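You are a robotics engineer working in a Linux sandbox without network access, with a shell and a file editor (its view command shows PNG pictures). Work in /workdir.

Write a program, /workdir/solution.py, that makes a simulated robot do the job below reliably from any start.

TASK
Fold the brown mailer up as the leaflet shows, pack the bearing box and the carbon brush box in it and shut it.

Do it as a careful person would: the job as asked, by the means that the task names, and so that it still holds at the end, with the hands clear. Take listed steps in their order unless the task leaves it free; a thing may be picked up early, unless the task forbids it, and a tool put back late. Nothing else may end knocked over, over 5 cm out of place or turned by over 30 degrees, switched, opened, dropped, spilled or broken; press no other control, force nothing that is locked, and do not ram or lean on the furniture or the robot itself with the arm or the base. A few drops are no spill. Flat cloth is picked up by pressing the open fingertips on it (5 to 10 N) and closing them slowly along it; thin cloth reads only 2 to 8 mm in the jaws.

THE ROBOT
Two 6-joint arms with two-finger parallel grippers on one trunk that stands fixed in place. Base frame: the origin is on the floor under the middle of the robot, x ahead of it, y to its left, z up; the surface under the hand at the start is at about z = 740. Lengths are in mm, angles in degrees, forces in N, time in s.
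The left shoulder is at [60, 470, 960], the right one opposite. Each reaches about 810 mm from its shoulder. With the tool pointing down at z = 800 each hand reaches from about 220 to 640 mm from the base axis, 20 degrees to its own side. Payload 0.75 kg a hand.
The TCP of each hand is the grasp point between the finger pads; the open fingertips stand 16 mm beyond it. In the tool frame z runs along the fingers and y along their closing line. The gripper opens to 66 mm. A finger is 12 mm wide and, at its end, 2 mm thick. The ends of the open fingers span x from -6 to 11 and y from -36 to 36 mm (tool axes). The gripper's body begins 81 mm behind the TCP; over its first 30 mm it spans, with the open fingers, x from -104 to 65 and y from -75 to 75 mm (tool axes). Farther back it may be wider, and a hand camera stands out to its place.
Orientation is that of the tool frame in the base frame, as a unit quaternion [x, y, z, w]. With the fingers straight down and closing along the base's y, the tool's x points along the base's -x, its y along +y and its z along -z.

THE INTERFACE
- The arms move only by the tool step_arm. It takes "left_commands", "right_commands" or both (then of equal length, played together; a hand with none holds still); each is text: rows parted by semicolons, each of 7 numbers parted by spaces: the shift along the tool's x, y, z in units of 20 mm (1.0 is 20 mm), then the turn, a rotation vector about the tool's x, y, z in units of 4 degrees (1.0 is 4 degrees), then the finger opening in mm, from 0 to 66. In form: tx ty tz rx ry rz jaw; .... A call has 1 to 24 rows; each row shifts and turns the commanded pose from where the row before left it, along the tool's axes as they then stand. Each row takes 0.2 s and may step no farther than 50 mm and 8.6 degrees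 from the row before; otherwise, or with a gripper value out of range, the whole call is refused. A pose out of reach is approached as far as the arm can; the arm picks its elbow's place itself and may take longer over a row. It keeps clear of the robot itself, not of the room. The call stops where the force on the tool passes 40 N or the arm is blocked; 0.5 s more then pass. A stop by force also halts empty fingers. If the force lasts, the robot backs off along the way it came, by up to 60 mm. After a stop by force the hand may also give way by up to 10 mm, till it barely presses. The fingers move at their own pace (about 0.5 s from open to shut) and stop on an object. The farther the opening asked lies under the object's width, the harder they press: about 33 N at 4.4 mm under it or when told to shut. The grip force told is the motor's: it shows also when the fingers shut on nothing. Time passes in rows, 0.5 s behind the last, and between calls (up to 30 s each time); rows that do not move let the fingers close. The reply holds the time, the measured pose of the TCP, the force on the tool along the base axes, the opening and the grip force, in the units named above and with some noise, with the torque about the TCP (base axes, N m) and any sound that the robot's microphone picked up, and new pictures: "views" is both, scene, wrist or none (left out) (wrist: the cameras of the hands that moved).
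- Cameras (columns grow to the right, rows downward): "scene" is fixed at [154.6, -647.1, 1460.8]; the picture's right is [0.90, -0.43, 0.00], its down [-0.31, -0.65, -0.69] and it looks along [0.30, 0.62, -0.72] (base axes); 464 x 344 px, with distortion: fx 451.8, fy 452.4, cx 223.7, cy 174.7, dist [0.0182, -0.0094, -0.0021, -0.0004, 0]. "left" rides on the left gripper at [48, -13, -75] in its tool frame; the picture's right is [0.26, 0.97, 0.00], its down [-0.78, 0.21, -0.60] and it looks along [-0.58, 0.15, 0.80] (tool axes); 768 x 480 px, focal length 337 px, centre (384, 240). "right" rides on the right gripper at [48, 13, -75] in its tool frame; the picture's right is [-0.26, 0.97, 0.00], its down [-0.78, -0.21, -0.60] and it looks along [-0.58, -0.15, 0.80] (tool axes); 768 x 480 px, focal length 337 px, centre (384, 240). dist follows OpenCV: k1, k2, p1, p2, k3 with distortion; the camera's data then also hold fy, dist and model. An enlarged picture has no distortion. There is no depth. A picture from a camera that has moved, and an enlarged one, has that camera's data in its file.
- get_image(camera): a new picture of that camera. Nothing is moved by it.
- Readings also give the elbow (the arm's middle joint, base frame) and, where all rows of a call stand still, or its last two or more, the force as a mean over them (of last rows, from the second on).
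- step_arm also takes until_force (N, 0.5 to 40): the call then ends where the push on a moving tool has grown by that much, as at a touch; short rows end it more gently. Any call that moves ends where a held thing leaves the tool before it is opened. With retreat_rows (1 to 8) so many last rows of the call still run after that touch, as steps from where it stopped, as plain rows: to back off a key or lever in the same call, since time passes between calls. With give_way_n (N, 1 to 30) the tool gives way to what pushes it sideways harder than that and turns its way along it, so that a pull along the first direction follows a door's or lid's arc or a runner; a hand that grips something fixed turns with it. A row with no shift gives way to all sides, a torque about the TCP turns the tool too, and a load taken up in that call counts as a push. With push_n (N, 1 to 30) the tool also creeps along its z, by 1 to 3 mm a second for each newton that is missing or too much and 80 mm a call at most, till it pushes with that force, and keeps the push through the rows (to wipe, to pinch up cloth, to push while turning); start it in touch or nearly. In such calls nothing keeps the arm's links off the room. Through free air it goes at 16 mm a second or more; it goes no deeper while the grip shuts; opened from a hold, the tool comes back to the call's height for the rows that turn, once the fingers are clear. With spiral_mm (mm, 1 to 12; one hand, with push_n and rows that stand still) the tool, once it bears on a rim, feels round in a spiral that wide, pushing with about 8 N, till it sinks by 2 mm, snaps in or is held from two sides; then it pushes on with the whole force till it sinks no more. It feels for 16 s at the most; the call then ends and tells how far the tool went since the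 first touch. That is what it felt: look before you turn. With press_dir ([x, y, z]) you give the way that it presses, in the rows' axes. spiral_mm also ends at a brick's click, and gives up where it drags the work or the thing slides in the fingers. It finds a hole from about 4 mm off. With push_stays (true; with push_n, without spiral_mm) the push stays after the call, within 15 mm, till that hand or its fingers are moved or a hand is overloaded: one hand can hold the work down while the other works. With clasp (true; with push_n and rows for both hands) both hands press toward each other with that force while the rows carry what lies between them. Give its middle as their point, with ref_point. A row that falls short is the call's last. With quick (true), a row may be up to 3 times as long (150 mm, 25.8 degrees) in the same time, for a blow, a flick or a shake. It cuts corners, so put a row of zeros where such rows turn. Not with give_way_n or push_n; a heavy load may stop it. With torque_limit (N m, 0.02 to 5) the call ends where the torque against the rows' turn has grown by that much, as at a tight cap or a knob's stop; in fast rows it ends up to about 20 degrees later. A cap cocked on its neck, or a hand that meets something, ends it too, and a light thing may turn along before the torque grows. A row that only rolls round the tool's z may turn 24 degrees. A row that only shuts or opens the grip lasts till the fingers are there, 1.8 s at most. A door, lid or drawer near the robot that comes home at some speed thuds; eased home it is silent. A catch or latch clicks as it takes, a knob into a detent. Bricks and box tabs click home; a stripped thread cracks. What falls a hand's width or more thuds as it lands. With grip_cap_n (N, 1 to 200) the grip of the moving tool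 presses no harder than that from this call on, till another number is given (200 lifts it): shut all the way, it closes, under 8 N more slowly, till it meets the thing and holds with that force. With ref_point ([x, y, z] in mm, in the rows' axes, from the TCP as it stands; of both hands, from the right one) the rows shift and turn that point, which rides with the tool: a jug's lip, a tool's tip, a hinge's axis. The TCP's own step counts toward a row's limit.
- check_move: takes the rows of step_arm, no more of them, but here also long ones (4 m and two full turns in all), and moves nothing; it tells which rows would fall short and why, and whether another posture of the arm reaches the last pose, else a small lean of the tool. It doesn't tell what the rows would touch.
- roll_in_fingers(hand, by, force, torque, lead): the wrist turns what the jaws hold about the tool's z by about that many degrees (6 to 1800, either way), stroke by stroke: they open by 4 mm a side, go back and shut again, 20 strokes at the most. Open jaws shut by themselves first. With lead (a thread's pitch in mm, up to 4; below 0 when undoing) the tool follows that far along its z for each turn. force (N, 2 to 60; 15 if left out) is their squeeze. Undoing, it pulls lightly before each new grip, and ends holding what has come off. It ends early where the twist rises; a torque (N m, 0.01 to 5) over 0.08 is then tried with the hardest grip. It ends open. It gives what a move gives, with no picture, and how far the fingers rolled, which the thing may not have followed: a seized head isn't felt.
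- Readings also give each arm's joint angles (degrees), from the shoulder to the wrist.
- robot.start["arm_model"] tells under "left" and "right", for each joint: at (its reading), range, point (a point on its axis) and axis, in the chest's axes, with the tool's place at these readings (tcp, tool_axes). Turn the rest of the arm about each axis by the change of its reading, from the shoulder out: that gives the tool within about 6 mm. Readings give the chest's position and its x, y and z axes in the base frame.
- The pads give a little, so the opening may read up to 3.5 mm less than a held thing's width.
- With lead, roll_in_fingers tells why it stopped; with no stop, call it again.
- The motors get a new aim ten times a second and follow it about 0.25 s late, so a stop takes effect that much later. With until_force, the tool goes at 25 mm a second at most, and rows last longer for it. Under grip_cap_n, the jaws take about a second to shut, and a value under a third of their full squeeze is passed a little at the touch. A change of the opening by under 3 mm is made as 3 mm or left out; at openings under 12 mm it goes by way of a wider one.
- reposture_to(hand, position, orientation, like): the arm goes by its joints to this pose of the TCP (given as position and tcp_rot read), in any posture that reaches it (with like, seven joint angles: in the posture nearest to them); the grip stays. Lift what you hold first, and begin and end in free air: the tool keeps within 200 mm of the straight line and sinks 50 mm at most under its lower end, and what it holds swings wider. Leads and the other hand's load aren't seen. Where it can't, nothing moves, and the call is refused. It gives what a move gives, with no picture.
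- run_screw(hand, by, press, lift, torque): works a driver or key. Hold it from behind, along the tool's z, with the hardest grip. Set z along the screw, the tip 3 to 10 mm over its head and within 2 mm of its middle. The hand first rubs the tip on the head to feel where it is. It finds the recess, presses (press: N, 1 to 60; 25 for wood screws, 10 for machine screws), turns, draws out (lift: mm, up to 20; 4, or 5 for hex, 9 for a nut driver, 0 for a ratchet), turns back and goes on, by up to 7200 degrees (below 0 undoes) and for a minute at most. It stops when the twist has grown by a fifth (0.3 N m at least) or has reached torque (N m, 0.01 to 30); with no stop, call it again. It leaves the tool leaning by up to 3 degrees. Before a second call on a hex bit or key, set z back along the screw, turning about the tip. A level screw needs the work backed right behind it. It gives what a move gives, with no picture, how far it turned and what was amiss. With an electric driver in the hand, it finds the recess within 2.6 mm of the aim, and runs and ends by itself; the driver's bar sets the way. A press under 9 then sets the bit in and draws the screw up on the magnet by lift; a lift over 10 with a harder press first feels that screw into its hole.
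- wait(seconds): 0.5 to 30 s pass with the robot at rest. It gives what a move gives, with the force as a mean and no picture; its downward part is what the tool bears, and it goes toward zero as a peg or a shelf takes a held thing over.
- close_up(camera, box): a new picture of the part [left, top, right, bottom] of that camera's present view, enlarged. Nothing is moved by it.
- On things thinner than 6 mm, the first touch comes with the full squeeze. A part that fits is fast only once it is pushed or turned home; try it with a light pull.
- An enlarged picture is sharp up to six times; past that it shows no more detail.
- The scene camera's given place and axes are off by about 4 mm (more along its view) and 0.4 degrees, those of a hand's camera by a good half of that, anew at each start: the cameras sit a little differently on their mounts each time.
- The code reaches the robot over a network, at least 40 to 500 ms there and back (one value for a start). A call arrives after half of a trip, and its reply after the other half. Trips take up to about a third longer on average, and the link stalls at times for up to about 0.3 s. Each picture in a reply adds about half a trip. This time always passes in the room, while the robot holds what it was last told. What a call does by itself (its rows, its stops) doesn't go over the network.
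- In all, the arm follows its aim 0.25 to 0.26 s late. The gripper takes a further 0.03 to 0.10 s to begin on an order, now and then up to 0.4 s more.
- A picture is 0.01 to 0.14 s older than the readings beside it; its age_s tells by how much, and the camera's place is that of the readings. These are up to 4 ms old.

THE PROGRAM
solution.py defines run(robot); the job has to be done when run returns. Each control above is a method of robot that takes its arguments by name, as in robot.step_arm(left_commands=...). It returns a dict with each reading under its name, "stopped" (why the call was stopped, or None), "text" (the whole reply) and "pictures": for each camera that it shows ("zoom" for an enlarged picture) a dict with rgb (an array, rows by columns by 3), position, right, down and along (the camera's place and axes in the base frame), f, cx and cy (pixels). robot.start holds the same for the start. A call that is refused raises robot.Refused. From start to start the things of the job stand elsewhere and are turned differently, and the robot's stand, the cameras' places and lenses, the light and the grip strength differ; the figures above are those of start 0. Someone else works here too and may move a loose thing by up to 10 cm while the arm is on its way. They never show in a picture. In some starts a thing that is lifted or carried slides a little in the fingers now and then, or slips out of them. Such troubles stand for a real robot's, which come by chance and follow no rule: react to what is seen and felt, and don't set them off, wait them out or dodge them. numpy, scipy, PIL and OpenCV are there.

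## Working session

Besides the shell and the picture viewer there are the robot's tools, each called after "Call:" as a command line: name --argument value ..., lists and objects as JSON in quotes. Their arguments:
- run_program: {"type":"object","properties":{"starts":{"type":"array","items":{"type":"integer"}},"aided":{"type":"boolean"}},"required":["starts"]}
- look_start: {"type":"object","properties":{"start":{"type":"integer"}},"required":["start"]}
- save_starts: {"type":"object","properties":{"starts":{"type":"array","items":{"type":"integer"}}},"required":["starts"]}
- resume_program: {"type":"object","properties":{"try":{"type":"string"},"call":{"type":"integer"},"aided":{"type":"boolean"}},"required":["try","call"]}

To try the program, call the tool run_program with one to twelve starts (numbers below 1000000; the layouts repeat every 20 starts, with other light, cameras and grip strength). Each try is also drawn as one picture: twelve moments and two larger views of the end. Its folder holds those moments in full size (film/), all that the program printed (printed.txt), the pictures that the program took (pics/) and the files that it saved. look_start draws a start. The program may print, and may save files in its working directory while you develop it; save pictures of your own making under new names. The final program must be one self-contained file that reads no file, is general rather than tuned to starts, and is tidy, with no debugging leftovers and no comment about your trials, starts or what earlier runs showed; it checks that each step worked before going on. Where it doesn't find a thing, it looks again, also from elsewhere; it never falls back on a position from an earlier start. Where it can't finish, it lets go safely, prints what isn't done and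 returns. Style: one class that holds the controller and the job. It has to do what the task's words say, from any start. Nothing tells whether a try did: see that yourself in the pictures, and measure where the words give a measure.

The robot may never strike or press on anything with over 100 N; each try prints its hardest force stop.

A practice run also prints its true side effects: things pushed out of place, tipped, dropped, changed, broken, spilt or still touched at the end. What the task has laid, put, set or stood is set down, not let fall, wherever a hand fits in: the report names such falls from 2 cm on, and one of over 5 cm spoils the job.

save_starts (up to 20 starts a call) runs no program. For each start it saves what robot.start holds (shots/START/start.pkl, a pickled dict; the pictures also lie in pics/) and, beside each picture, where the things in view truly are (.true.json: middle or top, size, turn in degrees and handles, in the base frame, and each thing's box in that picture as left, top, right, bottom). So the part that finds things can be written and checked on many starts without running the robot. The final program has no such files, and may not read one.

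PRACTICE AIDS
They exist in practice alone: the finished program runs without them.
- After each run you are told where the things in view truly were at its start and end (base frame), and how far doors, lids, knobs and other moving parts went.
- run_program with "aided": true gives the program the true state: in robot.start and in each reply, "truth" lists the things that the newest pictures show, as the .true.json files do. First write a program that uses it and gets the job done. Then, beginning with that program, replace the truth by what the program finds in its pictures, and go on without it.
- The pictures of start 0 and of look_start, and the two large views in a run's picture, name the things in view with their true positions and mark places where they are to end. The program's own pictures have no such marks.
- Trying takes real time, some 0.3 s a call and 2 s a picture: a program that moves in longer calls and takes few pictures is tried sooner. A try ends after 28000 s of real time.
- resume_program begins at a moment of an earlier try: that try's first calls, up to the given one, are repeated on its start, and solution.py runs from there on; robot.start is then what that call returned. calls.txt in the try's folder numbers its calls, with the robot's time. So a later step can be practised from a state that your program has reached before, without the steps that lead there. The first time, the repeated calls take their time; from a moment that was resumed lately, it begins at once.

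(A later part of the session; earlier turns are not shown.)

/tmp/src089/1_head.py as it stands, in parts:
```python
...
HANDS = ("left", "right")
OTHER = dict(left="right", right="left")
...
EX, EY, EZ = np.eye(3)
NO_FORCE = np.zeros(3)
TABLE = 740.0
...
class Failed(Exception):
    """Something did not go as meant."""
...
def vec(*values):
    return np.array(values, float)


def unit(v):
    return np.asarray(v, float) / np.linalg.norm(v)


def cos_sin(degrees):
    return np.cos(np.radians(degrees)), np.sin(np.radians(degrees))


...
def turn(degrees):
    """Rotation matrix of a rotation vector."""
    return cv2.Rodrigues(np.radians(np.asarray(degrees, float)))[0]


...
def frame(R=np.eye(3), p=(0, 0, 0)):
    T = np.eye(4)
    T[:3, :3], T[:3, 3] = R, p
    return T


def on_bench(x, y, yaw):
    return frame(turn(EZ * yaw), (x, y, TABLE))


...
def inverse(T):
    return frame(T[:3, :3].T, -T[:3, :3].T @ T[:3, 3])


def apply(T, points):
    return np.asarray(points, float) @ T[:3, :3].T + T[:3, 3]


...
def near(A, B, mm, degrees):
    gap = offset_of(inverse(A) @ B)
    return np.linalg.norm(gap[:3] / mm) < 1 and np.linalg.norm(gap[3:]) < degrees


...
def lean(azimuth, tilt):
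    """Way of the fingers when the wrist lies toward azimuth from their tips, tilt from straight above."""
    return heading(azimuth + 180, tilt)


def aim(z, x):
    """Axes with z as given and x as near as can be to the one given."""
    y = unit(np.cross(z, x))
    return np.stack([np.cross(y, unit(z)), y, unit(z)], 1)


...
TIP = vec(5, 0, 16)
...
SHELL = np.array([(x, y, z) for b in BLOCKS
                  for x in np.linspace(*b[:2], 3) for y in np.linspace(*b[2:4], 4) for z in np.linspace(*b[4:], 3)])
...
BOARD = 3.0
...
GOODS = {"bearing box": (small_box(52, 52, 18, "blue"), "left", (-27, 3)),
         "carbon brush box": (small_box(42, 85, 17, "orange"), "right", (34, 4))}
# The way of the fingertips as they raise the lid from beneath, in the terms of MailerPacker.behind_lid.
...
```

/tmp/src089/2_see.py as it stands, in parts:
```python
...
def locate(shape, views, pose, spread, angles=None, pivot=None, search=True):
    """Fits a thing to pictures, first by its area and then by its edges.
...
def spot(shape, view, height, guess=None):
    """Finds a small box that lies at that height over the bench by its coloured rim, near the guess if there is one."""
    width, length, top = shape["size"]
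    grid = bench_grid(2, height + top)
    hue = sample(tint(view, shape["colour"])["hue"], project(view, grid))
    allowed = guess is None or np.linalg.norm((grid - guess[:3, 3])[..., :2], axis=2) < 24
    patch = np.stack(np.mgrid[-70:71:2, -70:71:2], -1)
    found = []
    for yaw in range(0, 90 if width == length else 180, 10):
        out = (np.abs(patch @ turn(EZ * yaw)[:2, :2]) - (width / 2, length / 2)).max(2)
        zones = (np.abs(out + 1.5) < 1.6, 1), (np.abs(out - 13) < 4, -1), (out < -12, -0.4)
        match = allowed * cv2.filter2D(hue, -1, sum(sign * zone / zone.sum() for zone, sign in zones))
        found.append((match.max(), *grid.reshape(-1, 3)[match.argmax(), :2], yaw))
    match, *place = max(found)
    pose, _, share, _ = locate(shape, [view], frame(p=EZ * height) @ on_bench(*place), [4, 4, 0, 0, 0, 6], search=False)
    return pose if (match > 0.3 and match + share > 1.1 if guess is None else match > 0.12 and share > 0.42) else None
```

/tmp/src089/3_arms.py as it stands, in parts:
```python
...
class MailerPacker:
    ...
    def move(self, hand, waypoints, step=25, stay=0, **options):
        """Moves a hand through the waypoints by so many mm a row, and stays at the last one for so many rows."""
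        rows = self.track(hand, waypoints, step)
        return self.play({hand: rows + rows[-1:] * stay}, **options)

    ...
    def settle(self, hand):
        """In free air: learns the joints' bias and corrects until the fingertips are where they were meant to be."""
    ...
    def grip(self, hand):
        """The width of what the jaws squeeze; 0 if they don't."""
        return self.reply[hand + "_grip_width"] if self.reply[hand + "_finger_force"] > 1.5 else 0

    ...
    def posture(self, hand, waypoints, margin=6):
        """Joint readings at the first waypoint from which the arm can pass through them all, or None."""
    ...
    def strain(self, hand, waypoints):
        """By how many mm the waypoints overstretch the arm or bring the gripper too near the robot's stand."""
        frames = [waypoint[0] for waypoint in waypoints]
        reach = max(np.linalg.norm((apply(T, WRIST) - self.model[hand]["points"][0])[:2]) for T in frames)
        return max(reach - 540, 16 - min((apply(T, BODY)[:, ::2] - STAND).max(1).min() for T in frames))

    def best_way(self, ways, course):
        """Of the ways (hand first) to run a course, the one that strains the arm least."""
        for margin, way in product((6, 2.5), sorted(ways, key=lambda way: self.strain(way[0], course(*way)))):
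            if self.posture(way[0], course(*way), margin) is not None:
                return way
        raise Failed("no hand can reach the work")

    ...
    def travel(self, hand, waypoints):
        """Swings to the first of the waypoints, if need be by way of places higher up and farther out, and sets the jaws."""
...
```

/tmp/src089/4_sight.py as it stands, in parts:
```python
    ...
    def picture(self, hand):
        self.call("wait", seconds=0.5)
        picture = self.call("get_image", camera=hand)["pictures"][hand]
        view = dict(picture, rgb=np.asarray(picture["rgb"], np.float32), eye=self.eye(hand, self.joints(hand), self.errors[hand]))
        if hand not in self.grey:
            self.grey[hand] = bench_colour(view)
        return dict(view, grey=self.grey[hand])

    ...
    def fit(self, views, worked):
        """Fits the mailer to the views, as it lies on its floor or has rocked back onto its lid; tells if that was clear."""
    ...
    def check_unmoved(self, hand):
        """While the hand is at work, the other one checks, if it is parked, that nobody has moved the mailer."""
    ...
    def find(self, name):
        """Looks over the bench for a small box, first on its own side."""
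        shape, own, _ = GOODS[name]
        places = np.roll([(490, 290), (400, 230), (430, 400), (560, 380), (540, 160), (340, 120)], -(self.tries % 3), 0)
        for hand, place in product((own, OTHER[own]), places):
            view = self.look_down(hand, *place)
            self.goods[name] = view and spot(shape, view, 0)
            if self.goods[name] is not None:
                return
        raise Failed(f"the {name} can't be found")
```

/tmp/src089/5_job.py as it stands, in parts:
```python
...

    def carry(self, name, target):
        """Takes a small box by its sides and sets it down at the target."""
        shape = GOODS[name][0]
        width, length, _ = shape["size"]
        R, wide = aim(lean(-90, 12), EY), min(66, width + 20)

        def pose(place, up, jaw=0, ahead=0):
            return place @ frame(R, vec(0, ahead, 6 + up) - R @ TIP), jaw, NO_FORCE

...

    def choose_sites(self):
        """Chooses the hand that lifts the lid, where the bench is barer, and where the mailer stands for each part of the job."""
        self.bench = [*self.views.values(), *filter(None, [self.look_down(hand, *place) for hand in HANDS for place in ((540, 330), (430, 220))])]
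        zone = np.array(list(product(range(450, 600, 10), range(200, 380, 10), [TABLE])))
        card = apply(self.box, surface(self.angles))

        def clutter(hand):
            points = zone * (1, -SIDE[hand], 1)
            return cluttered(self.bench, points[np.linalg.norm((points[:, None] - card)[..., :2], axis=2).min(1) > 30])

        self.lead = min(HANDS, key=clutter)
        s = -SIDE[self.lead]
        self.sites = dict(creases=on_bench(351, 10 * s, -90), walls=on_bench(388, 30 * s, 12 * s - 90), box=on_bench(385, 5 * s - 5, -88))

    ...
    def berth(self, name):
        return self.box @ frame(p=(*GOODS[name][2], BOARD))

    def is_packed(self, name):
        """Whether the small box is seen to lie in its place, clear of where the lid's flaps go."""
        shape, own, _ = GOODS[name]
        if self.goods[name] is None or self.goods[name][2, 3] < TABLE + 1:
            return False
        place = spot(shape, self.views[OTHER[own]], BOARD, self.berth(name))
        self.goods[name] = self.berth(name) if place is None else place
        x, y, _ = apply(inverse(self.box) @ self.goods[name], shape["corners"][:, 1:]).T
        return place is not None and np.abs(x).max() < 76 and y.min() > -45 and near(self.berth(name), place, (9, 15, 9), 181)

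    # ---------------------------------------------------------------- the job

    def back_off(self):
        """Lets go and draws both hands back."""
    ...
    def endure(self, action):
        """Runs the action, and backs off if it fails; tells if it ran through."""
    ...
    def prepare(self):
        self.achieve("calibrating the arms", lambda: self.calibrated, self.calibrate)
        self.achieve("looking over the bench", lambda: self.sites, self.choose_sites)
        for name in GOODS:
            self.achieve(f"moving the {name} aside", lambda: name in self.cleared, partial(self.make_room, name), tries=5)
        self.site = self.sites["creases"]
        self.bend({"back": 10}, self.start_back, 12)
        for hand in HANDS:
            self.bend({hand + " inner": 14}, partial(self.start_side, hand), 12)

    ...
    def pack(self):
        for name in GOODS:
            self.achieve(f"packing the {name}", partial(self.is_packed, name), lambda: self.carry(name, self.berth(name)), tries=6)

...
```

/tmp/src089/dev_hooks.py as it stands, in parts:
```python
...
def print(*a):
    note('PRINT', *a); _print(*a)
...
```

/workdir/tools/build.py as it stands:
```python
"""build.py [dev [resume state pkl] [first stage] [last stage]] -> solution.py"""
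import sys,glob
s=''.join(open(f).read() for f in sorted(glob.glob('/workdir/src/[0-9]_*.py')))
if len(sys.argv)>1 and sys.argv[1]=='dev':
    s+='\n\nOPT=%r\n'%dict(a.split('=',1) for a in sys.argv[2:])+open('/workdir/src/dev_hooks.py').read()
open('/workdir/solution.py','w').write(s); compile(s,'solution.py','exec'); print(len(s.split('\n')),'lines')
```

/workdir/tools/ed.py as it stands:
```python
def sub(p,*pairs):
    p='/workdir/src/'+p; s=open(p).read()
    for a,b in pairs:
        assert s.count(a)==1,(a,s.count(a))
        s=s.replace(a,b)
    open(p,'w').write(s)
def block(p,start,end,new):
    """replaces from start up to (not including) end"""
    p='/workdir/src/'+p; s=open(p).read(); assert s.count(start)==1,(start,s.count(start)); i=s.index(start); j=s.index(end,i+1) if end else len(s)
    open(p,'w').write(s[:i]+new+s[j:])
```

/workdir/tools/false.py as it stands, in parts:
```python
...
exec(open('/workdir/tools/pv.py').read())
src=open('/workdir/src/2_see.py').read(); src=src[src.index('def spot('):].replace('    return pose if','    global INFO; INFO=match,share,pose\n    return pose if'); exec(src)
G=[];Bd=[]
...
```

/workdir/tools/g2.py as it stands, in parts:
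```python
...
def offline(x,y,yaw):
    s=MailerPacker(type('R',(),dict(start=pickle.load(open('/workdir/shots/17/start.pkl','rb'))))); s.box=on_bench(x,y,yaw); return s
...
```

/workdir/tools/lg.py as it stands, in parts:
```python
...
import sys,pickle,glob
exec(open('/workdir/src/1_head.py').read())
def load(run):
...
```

View /workdir/view/a.png

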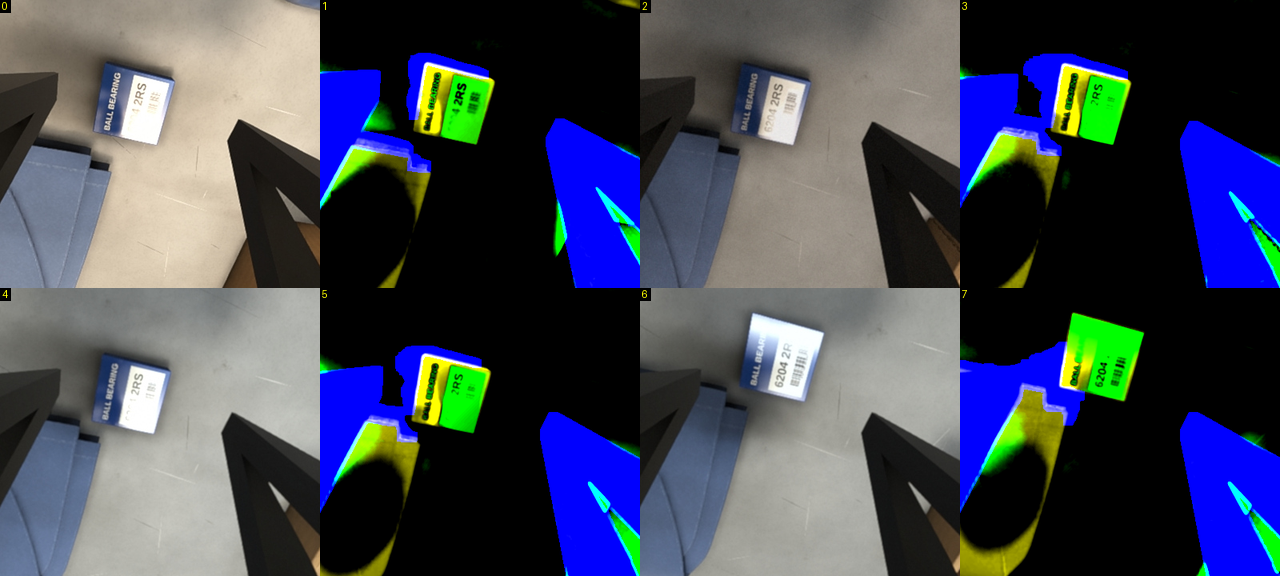

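```bash
cd /workdir; cat > /tmp/e2.py <<'EOF'
exec(open('/workdir/tools/ed.py').read())
sub('2_see.py',
("""    pose, _, share, _ = locate(shape, [view], frame(p=EZ * height) @ on_bench(*place), [4, 4, 0, 0, 0, 6], search=False)
    return pose if (match > 0.3 and match + share > 1.1 if guess is None else match > 0.12 and share > 0.42) else None
""","""    fits = [locate(shape, [view], frame(p=EZ * height) @ on_bench(*place), [4, 4, 0, 0, 0, 6], search=False)]
    if guess is not None:
        fits.append(locate(shape, [view], guess, [8, 8, 0, 0, 0, 8]))
    pose, _, share, _ = max(fits, key=lambda fit: fit[2])
    return pose if (match > 0.3 and match + share > 1.1 if guess is None else match > 0.08 and share > 0.42) else None
"""))
sub('1_head.py',('"right", (34, 4))','"right", (34, 5))'))
sub('4_sight.py',
("""            if self.goods[name] is not None:
                return
        raise Failed(f"the {name} can't be found")
""","""            if self.goods[name] is not None:
                self.goods[name][2, 3] += BOARD * self.is_inside(self.goods[name])
                return
        raise Failed(f"the {name} can't be found")

    def is_inside(self, place):
        \"\"\"Whether the place lies over the mailer's floor.\"\"\"
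        return place is not None and np.all(np.abs((inverse(self.box) @ place)[:2, 3]) < (85, 55))
"""))
block('5_job.py','    def carry(self, name, target):','    def choose_sites','''    def fetch(self, name):
        """Hooks the fingertips behind a small box that lies too far off to be grasped, and draws it nearer."""
        place, hand = self.goods[name], HANDS[int(self.goods[name][1, 3] < 0)]
        way = unit((self.model[hand]["points"][0] - place[:3, 3]) * (1, 1, 0))
        far, R = (GOODS[name][0]["corners"][:, 1:] @ place[:3, :3].T @ way).min(), aim(-0.9 * way - EZ, way)
        path = [(frame(R, place[:3, 3] + (far + along) * way + up * EZ - R @ TIP), 24, NO_FORCE)
                for along, up in ((10, 100), (-14, 35), (-14, 8), (70, 8), (62, 14), (70, 100))]
        self.travel(hand, path)
        self.move(hand, path[1:2], 15)
        self.settle(hand)
        self.goods[name] = None
        self.move(hand, path[2:], 8)

    def carry(self, name, target):
        """Takes a small box by its sides and sets it down at the target."""
        def pose(place, up, jaw=0, ahead=0):
            return place @ frame(R, vec(0, ahead, 6 + up) - R @ TIP), jaw, NO_FORCE

        def turns():
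            return [self.goods[name] @ frame(turn(EZ * yaw)) for yaw in range(0, 360, 90 if width == length else 180)]

        def course(hand, start):
            return [pose(start, 100, wide, -35) if inside else pose(start, 115, 66, (28, 0, 50)[self.tries % 3]), pose(start, 0)]

        def set_down(place):
            self.move(hand, [pose(place, -1)], 8, stay=1)
            self.move(hand, [pose(place, 0, width + 7)], stay=2, grip_cap_n=200)
            self.move(hand, [pose(place, 65, width + 7), pose(place, 110, width + 7, -40)], 12)
            self.goods[name] = place

        if self.goods.get(name) is None:
            self.find(name)
        shape, inside = GOODS[name][0], self.is_inside(self.goods[name])
        width, length, _ = shape["size"]
        R, wide = aim(lean(-90, 12), EY), min(66, width + (11 if inside else 20))
        delivery = [pose(target, 85, ahead=-30), pose(target, 0)]
        hands = [hand for hand in HANDS if self.strain(hand, delivery) < 40 and self.posture(hand, delivery) is not None]
        if not inside and all(np.linalg.norm((self.goods[name][:3, 3] - self.model[hand]["points"][0])[:2]) > 595 for hand in HANDS):
            return self.fetch(name)
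        hand, start = self.best_way(list(product(hands, turns())), course)
        self.travel(hand, course(hand, start))
        if not inside:
            self.goods[name] = spot(shape, self.picture(hand), 0, start)
            if self.goods[name] is None or not any(near(start, place, 25, 20) for place in turns()):
                raise Failed(f"the {name} is no longer where it was")
        start = min(turns(), key=lambda place: np.linalg.norm(place[:3, :3] - start[:3, :3]))
        self.move(hand, [pose(start, 70, wide), pose(start, 30, wide)])
        self.settle(hand)
        self.move(hand, [pose(start, 0, wide)], 8)
        self.goods[name] = None
        self.move(hand, [pose(start, 0)], stay=5, grip_cap_n=20)
        self.move(hand, [pose(start, 65), pose(start, 85, ahead=-30 * inside)], 15, gripping=True)
        if abs(self.grip(hand) - width) > 5:
            raise Failed(f"the {name} isn't in the fingers")
        self.travel(hand, delivery)
        self.move(hand, [pose(target, 65)], gripping=True)
        if abs(self.grip(hand) - width) > 5:
            raise Failed(f"the {name} has slipped out")
        try:
            self.check_unmoved(hand)
        except Failed:
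            self.travel(hand, [pose(start, 85), pose(start, 0)])
            set_down(start)
            raise
        self.settle(hand)
        set_down(target)

''')
block('5_job.py','    def is_packed','    # ---------------------------------------------------------------- the job','''    def is_packed(self, name):
        """Whether the small box is seen to lie in its place, clear of where the lid's flaps go."""
        shape, own, _ = GOODS[name]
        if self.goods[name] is not None and self.goods[name][2, 3] > TABLE + 1:
            self.goods[name] = spot(shape, self.views[OTHER[own]], BOARD, self.berth(name))
        if self.goods[name] is None:
            self.endure(partial(self.find, name))
        if not self.is_inside(self.goods[name]):
            return False
        x, y, _ = apply(inverse(self.box) @ self.goods[name], shape["corners"][:, 1:]).T
        return np.abs(x).max() < 77 and y.min() > -49 and near(self.berth(name), self.goods[name], (11, 16, 9), 181)

''')
EOF
python3 /tmp/e2.py; cat > /tmp/reach.py <<'EOF'
exec(open('/workdir/tools/g2.py').read())
s=offline(385,0,-88); R=aim(lean(-90,12),EY)
print(s.model['left']['points'][0])
def pose(place,up,jaw=0,ahead=0): return place@frame(R,vec(0,ahead,6+up)-R@TIP),jaw,NO_FORCE
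for d in (560,580,595,610,625,640,660,680):
    out=[]
    for az in (-20,-35,-50):
        p=s.model['left']['points'][0][:2]+d*np.array(cos_sin(az)); t=''
        for yaw in range(0,180,30):
            ok=[ (s.strain('left',c)) for y2 in (0,180) for c in [[pose(on_bench(*p,yaw+y2),115,66,28),pose(on_bench(*p,yaw+y2),0)]] if s.posture('left',c) is not None]
            t+=f' {min(ok):3.0f}' if ok else '   x'
        place=on_bench(*p,30); way=unit((s.model['left']['points'][0]-place[:3,3])*(1,1,0)); far,RR=-45,aim(-0.9*way-EZ,way)
        path=[(frame(RR,place[:3,3]+(far+a)*way+u*EZ-RR@TIP),24,NO_FORCE) for a,u in ((10,100),(-14,35),(-14,8),(70,8),(62,14),(70,100))]
        q=s.posture('left',path); t+=f' | hook {s.strain("left",path):.0f} {q is not None} low {apply(path[2][0],SHELL[72:])[:,2].min()-740:.0f}'
        out.append(t)
    print(d,*out,sep='  ||')
EOF
python3 /tmp/reach.py
```

```text
[ 60. 470. 912.]
560  ||  14   6   2   3   8  17 | hook -51 True low 30  ||  10   3   x   5  12  19 | hook -51 True low 30  ||   6   2   3   8  17  14 | hook -51 True low 30
580  ||  34  26  22  23  28  37 | hook -31 True low 30  ||  30  23   x  25  32  39 | hook -31 True low 30  ||  26  22  23  28  37  34 | hook -31 True low 30
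595  ||  49  41   x  38  43   x | hook -16 True low 30  ||  45  38   x  40  47   x | hook -16 True low 30  ||  41   x  38  43   x  49 | hook -16 True low 30
610  ||   x  56   x  53   x   x | hook -1 True low 30  ||   x  53   x  55   x   x | hook -1 True low 30  ||  56   x  53   x   x   x | hook -1 True low 30
625  ||   x   x   x   x   x   x | hook 14 True low 30  ||   x   x   x   x   x   x | hook 14 True low 30  ||   x   x   x   x   x   x | hook 14 True low 30
640  ||   x   x   x   x   x   x | hook 29 True low 30  ||   x   x   x   x   x   x | hook 29 True low 30  ||   x   x   x   x   x   x | hook 29 True low 30
660  ||   x   x   x   x   x   x | hook 49 False low 30  ||   x   x   x   x   x   x | hook 49 False low 30  ||   x   x   x   x   x   x | hook 49 False low 30
680  ||   x   x   x   x   x   x | hook 69 False low 30  ||   x   x   x   x   x   x | hook 69 False low 30  ||   x   x   x   x   x   x | hook 69 False low 30
```

```bash
cd /workdir; cat > /tmp/reach2.py <<'EOF'
exec(open('/workdir/tools/g2.py').read())
s=offline(385,0,-88); R=aim(lean(-90,12),EY)
print(s.model['right']['range'].T)
def pose(place,up,jaw=0,ahead=0): return place@frame(R,vec(0,ahead,6+up)-R@TIP),jaw,NO_FORCE
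h='right'
for x in range(260,621,40):
    t=''
    for y in range(-100,-561,-65):
        bad=[yaw for yaw in range(0,180,12) if not any(s.posture(h,[pose(on_bench(x,y,yaw+y2),115,66,28),pose(on_bench(x,y,yaw+y2),0)],2.5) is not None for y2 in (0,180))]
        t+=f' {np.hypot(x-60,y+470):4.0f}:{len(bad):2d}'
    print(x,t)
EOF
time python3 /tmp/reach2.py
```

```text
[[-175. -104.    2. -175. -105. -175.]
 [ 175.   70.  178.  175.  126.  175.]]
260   421: 0  365: 0  312: 0  266: 0  228: 0  205: 0  201: 0  217: 0
300   441: 0  388: 0  339: 0  297: 0  264: 0  244: 0  241: 0  255: 0
340   464: 0  414: 0  369: 0  330: 0  301: 0  284: 0  281: 0  293: 0
380   489: 0  442: 0  400: 0  365: 0  338: 0  323: 0  321: 0  331: 0
420   516: 0  472: 0  433: 0  400: 0  376: 0  363: 0  361: 0  370: 0
460   545: 1  503: 0  466: 0  437: 0  415: 0  403: 0  400: 0  409: 0
500   575: 1  535: 0  501: 0  474: 0  454: 0  442: 0  440: 0  448: 0
540   606: 6  569: 1  537: 0  511: 0  492: 0  482: 0  480: 0  487: 0
580   638:15  603: 5  573: 2  549: 1  532: 0  522: 0  520: 0  527: 0
620   671:15  638:15  609: 9  587: 1  571: 1  562: 1  560: 1  566: 1
real	0m6.995s
user	0m6.931s
sys	0m0.123s
```

```bash
cd /workdir; cat > /tmp/e3.py <<'EOF'
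exec(open('/workdir/tools/ed.py').read())
sub('5_job.py',
("""        place, hand = self.goods[name], HANDS[int(self.goods[name][1, 3] < 0)]
        way = unit((self.model[hand]["points"][0] - place[:3, 3]) * (1, 1, 0))
        far, R = (GOODS[name][0]["corners"][:, 1:] @ place[:3, :3].T @ way).min(), aim(-0.9 * way - EZ, way)
        path = [(frame(R, place[:3, 3] + (far + along) * way + up * EZ - R @ TIP), 24, NO_FORCE)
                for along, up in ((10, 100), (-14, 35), (-14, 8), (70, 8), (62, 14), (70, 100))]
""","""        (shape, hand, _), place = GOODS[name], self.goods[name]
        home = (self.model[hand]["points"][0] - place[:3, 3]) * (1, 1, 0)
        if self.is_inside(place) or np.linalg.norm(home) < 520:
            raise Failed(f"no hand can take the {name}")
        way = unit(home)
        far, R = (shape["corners"][:, 1:] @ place[:3, :3].T @ way).min(), aim(-1.1 * way - EZ, way)
        path = [(frame(R, place[:3, 3] + (far + along) * way + up * EZ - R @ TIP), 24, NO_FORCE)
                for along, up in ((20, 100), (-20, 35), (-20, 10), (65, 10), (57, 16), (65, 100))]
"""),
("""        if not inside and all(np.linalg.norm((self.goods[name][:3, 3] - self.model[hand]["points"][0])[:2]) > 595 for hand in HANDS):
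            return self.fetch(name)
        hand, start = self.best_way(list(product(hands, turns())), course)
""","""        try:
            hand, start = self.best_way(list(product(hands, turns())), course)
        except Failed:
            return self.fetch(name)
"""),
("partial(self.make_room, name), tries=5)","partial(self.make_room, name), tries=7)"),
("self.carry(name, self.berth(name)), tries=6)","self.carry(name, self.berth(name)), tries=8)"),
)
EOF
python3 /tmp/e3.py; sed -i 's/-0.9\*way/-1.1*way/; s/((10,100),(-14,35),(-14,8),(70,8),(62,14),(70,100))/((20,100),(-20,35),(-20,10),(65,10),(57,16),(65,100))/' /tmp/reach.py; python3 /tmp/reach.py | cut -c1-70; cat tools/dry2.py | head -50
```

```text
[ 60. 470. 912.]
560  ||  14   6   2   3   8  17 | hook -60 True low 22  ||  10   3   x
580  ||  34  26  22  23  28  37 | hook -40 True low 22  ||  30  23   x
595  ||  49  41   x  38  43   x | hook -25 True low 22  ||  45  38   x
610  ||   x  56   x  53   x   x | hook -10 True low 22  ||   x  53   x
625  ||   x   x   x   x   x   x | hook 5 True low 22  ||   x   x   x  
640  ||   x   x   x   x   x   x | hook 20 True low 22  ||   x   x   x 
660  ||   x   x   x   x   x   x | hook 40 False low 22  ||   x   x   x
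680  ||   x   x   x   x   x   x | hook 60 False low 22  ||   x   x   x
"""dry2.py layouts... : runs src with a fake robot that does as told and renders plain pictures"""
import sys,glob,pickle,time,json,os
sys.path[:0]=['/workdir/tools']
exec(''.join(open(f).read() for f in sorted(glob.glob('/workdir/src/[0-9]_*.py'))))
from scipy.spatial import cKDTree
np.set_printoptions(suppress=True,precision=1,linewidth=200)
def truth(s):
    T={}
    for f in glob.glob(f'/workdir/shots/{s}/pics/*.true.json'):
        j=json.load(open(f))
        for t in (j if isinstance(j,list) else j.get('things',j)): T[t['name']]=t
    return T
DENSE=np.array([(x,y,z) for b in BLOCKS[1:] for x in np.linspace(*b[:2],6) for y in np.linspace(*b[2:4],7) for z in np.linspace(*b[4:],5)]+[(5,0,16),(5,0,0)])
class Fake:
    class Refused(Exception): pass
    def __init__(s,n):
        s.start=pickle.load(open(f'/workdir/shots/{n}/start.pkl','rb')); T=truth(n); t=T['brown mailer']; s.rng=np.random.default_rng(n)
        s.box=on_bench(*t['centre'][:2],t['yaw']); s.angles={}; s.t=0; s.calls=0; s.pics=0
        s.goods={k:on_bench(*T[k]['centre'][:2],T[k]['yaw']+90) for k in GOODS}
        s.err={h:ARM_SPREAD*s.rng.normal(size=20)*.7 for h in HANDS}; s.held=None; s.shorts=[340,430,240,240,440,330,285,365,440,330,240,380,440,285,245,335,350,440,450,340][n]
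    def reply(s):
        c=s.c; r=dict(stopped=None,text=''); s.calls+=1
        for h in HANDS:
            T=c.chain(h,c.goal[h])[0]; j=c.jaw[h]
            w=j+7.5 if j>20 and j<66 else j
            if j==25: w=34
            if j==0 and s.held: w=GOODS[s.held][0]['size'][0]
            r.update({h+'_position':T[:3,3],h+'_tcp_rot':to_quaternion(T[:3,:3]),h+'_joint angles':np.insert(c.goal[h],2,0),h+'_force':-c.force[h],h+'_grip_width':w,h+'_finger_force':8})
        return r
    def step_arm(s,**a):
        for h in HANDS:
            if h+'_commands' in a:
                R=np.array([r.split() for r in a[h+'_commands'].split(';')],float); assert len(R)<=24 and np.linalg.norm(R[:,:3],axis=1).max()<2.5 and np.linalg.norm(R[:,3:6],axis=1).max()<2.15 and 0<=R[:,6].min() and R[:,6].max()<=66,R
        s.t+=.2*len(R)+.8; return s.reply()
    def reposture_to(s,**a): json.dumps(a); s.t+=3.5; return s.reply()
    def wait(s,seconds): s.t+=seconds+.3; return s.reply()
    def get_image(s,camera):
        s.pics+=1; s.t+=.4; c=s.c; v=dict(f=337,cx=384,cy=240,eye=c.eye(camera,c.goal[camera],s.err[camera]),rgb=np.full((480,768,3),140,np.float32))
        def put(shape,F,col):
            m=cv2.resize(shadow(v,shape,F,2).astype(np.float32),(768,480),interpolation=cv2.INTER_AREA)[...,None]; v['rgb']=v['rgb']*(1-m)+m*np.float32(col)
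        put(small_box(270,300,10,''),on_bench(430,s.shorts+150,0)[None],(70,90,130)); put(small_box(500,300,.1,''),on_bench(450,s.shorts-730-150,0)[None],(90,125,100))
        put(MAILER,s.box@np.array(list(fold(s.angles).values())),(170,140,105))
        for k,T in s.goods.items():
            w,l,h=GOODS[k][0]['size']; put(GOODS[k][0],T[None],(50,80,170) if k[0]=='b' else (220,120,50)); put(small_box(w-14,l-14,.1,''),(T@frame(p=h*EZ))[None],(200,200,200))
        return dict(stopped=None,text='',pictures={camera:dict(f=337,cx=384,cy=240,rgb=v['rgb'].astype(np.uint8))})
POSES=[]
class Dry(MailerPacker):
    worst={}; quiet=False; spent=0
    def arm(s,h):
        T,_,J=s.chain(h,s.goal[h],s.errors[h]); f=unit(J[4]-J[2]); a=unit(np.cross(f,EZ)); b=np.cross(f,a)
```

```bash
cd /workdir; timeout 550 python3 tools/dry2.py 3 2>&1 | tail -8; python3 tools/build.py dev peek=wing
```

```text
 <lambda> [] 43s {'swing': 46, 'q5': 47, 'strain': 0, 'apart': 180} [385. -10. -88.]   bear->[387.  17. -88.]
 <lambda> [] 36s {'swing': 29, 'q5': 43, 'strain': -29, 'apart': 189} [385. -10. -88.]   carb->[391. -44. -88.]
 tuck ['tuck'] 70s {'swing': 41, 'q5': 48, 'strain': -11, 'apart': 42} [385. -10. -88.]  
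 wing ['right wing'] 84s {'swing': 21, 'q5': 41, 'strain': -11, 'apart': 17} [385. -10. -88.]  
 wing ['left wing'] 84s {'swing': 26, 'q5': 42, 'strain': -13, 'apart': 17} [385. -10. -88.]  
 shut ['lid'] 65s {'swing': 24, 'q5': 29, 'strain': -6, 'apart': 14} [385. -10. -88.]  
The mailer is folded, packed and shut.
 sim 1448s calls 701 pics 109 cpu 21
1576 lines
```

```bash
cd /workdir && ls && wc -l src/*
```

```text
dev
exp
pics
runs
shots
solution.py
src
start0
tools
view
  277 src/1_head.py
  178 src/2_see.py
  312 src/3_arms.py
  143 src/4_sight.py
  561 src/5_job.py
  101 src/dev_hooks.py
 1572 total
```

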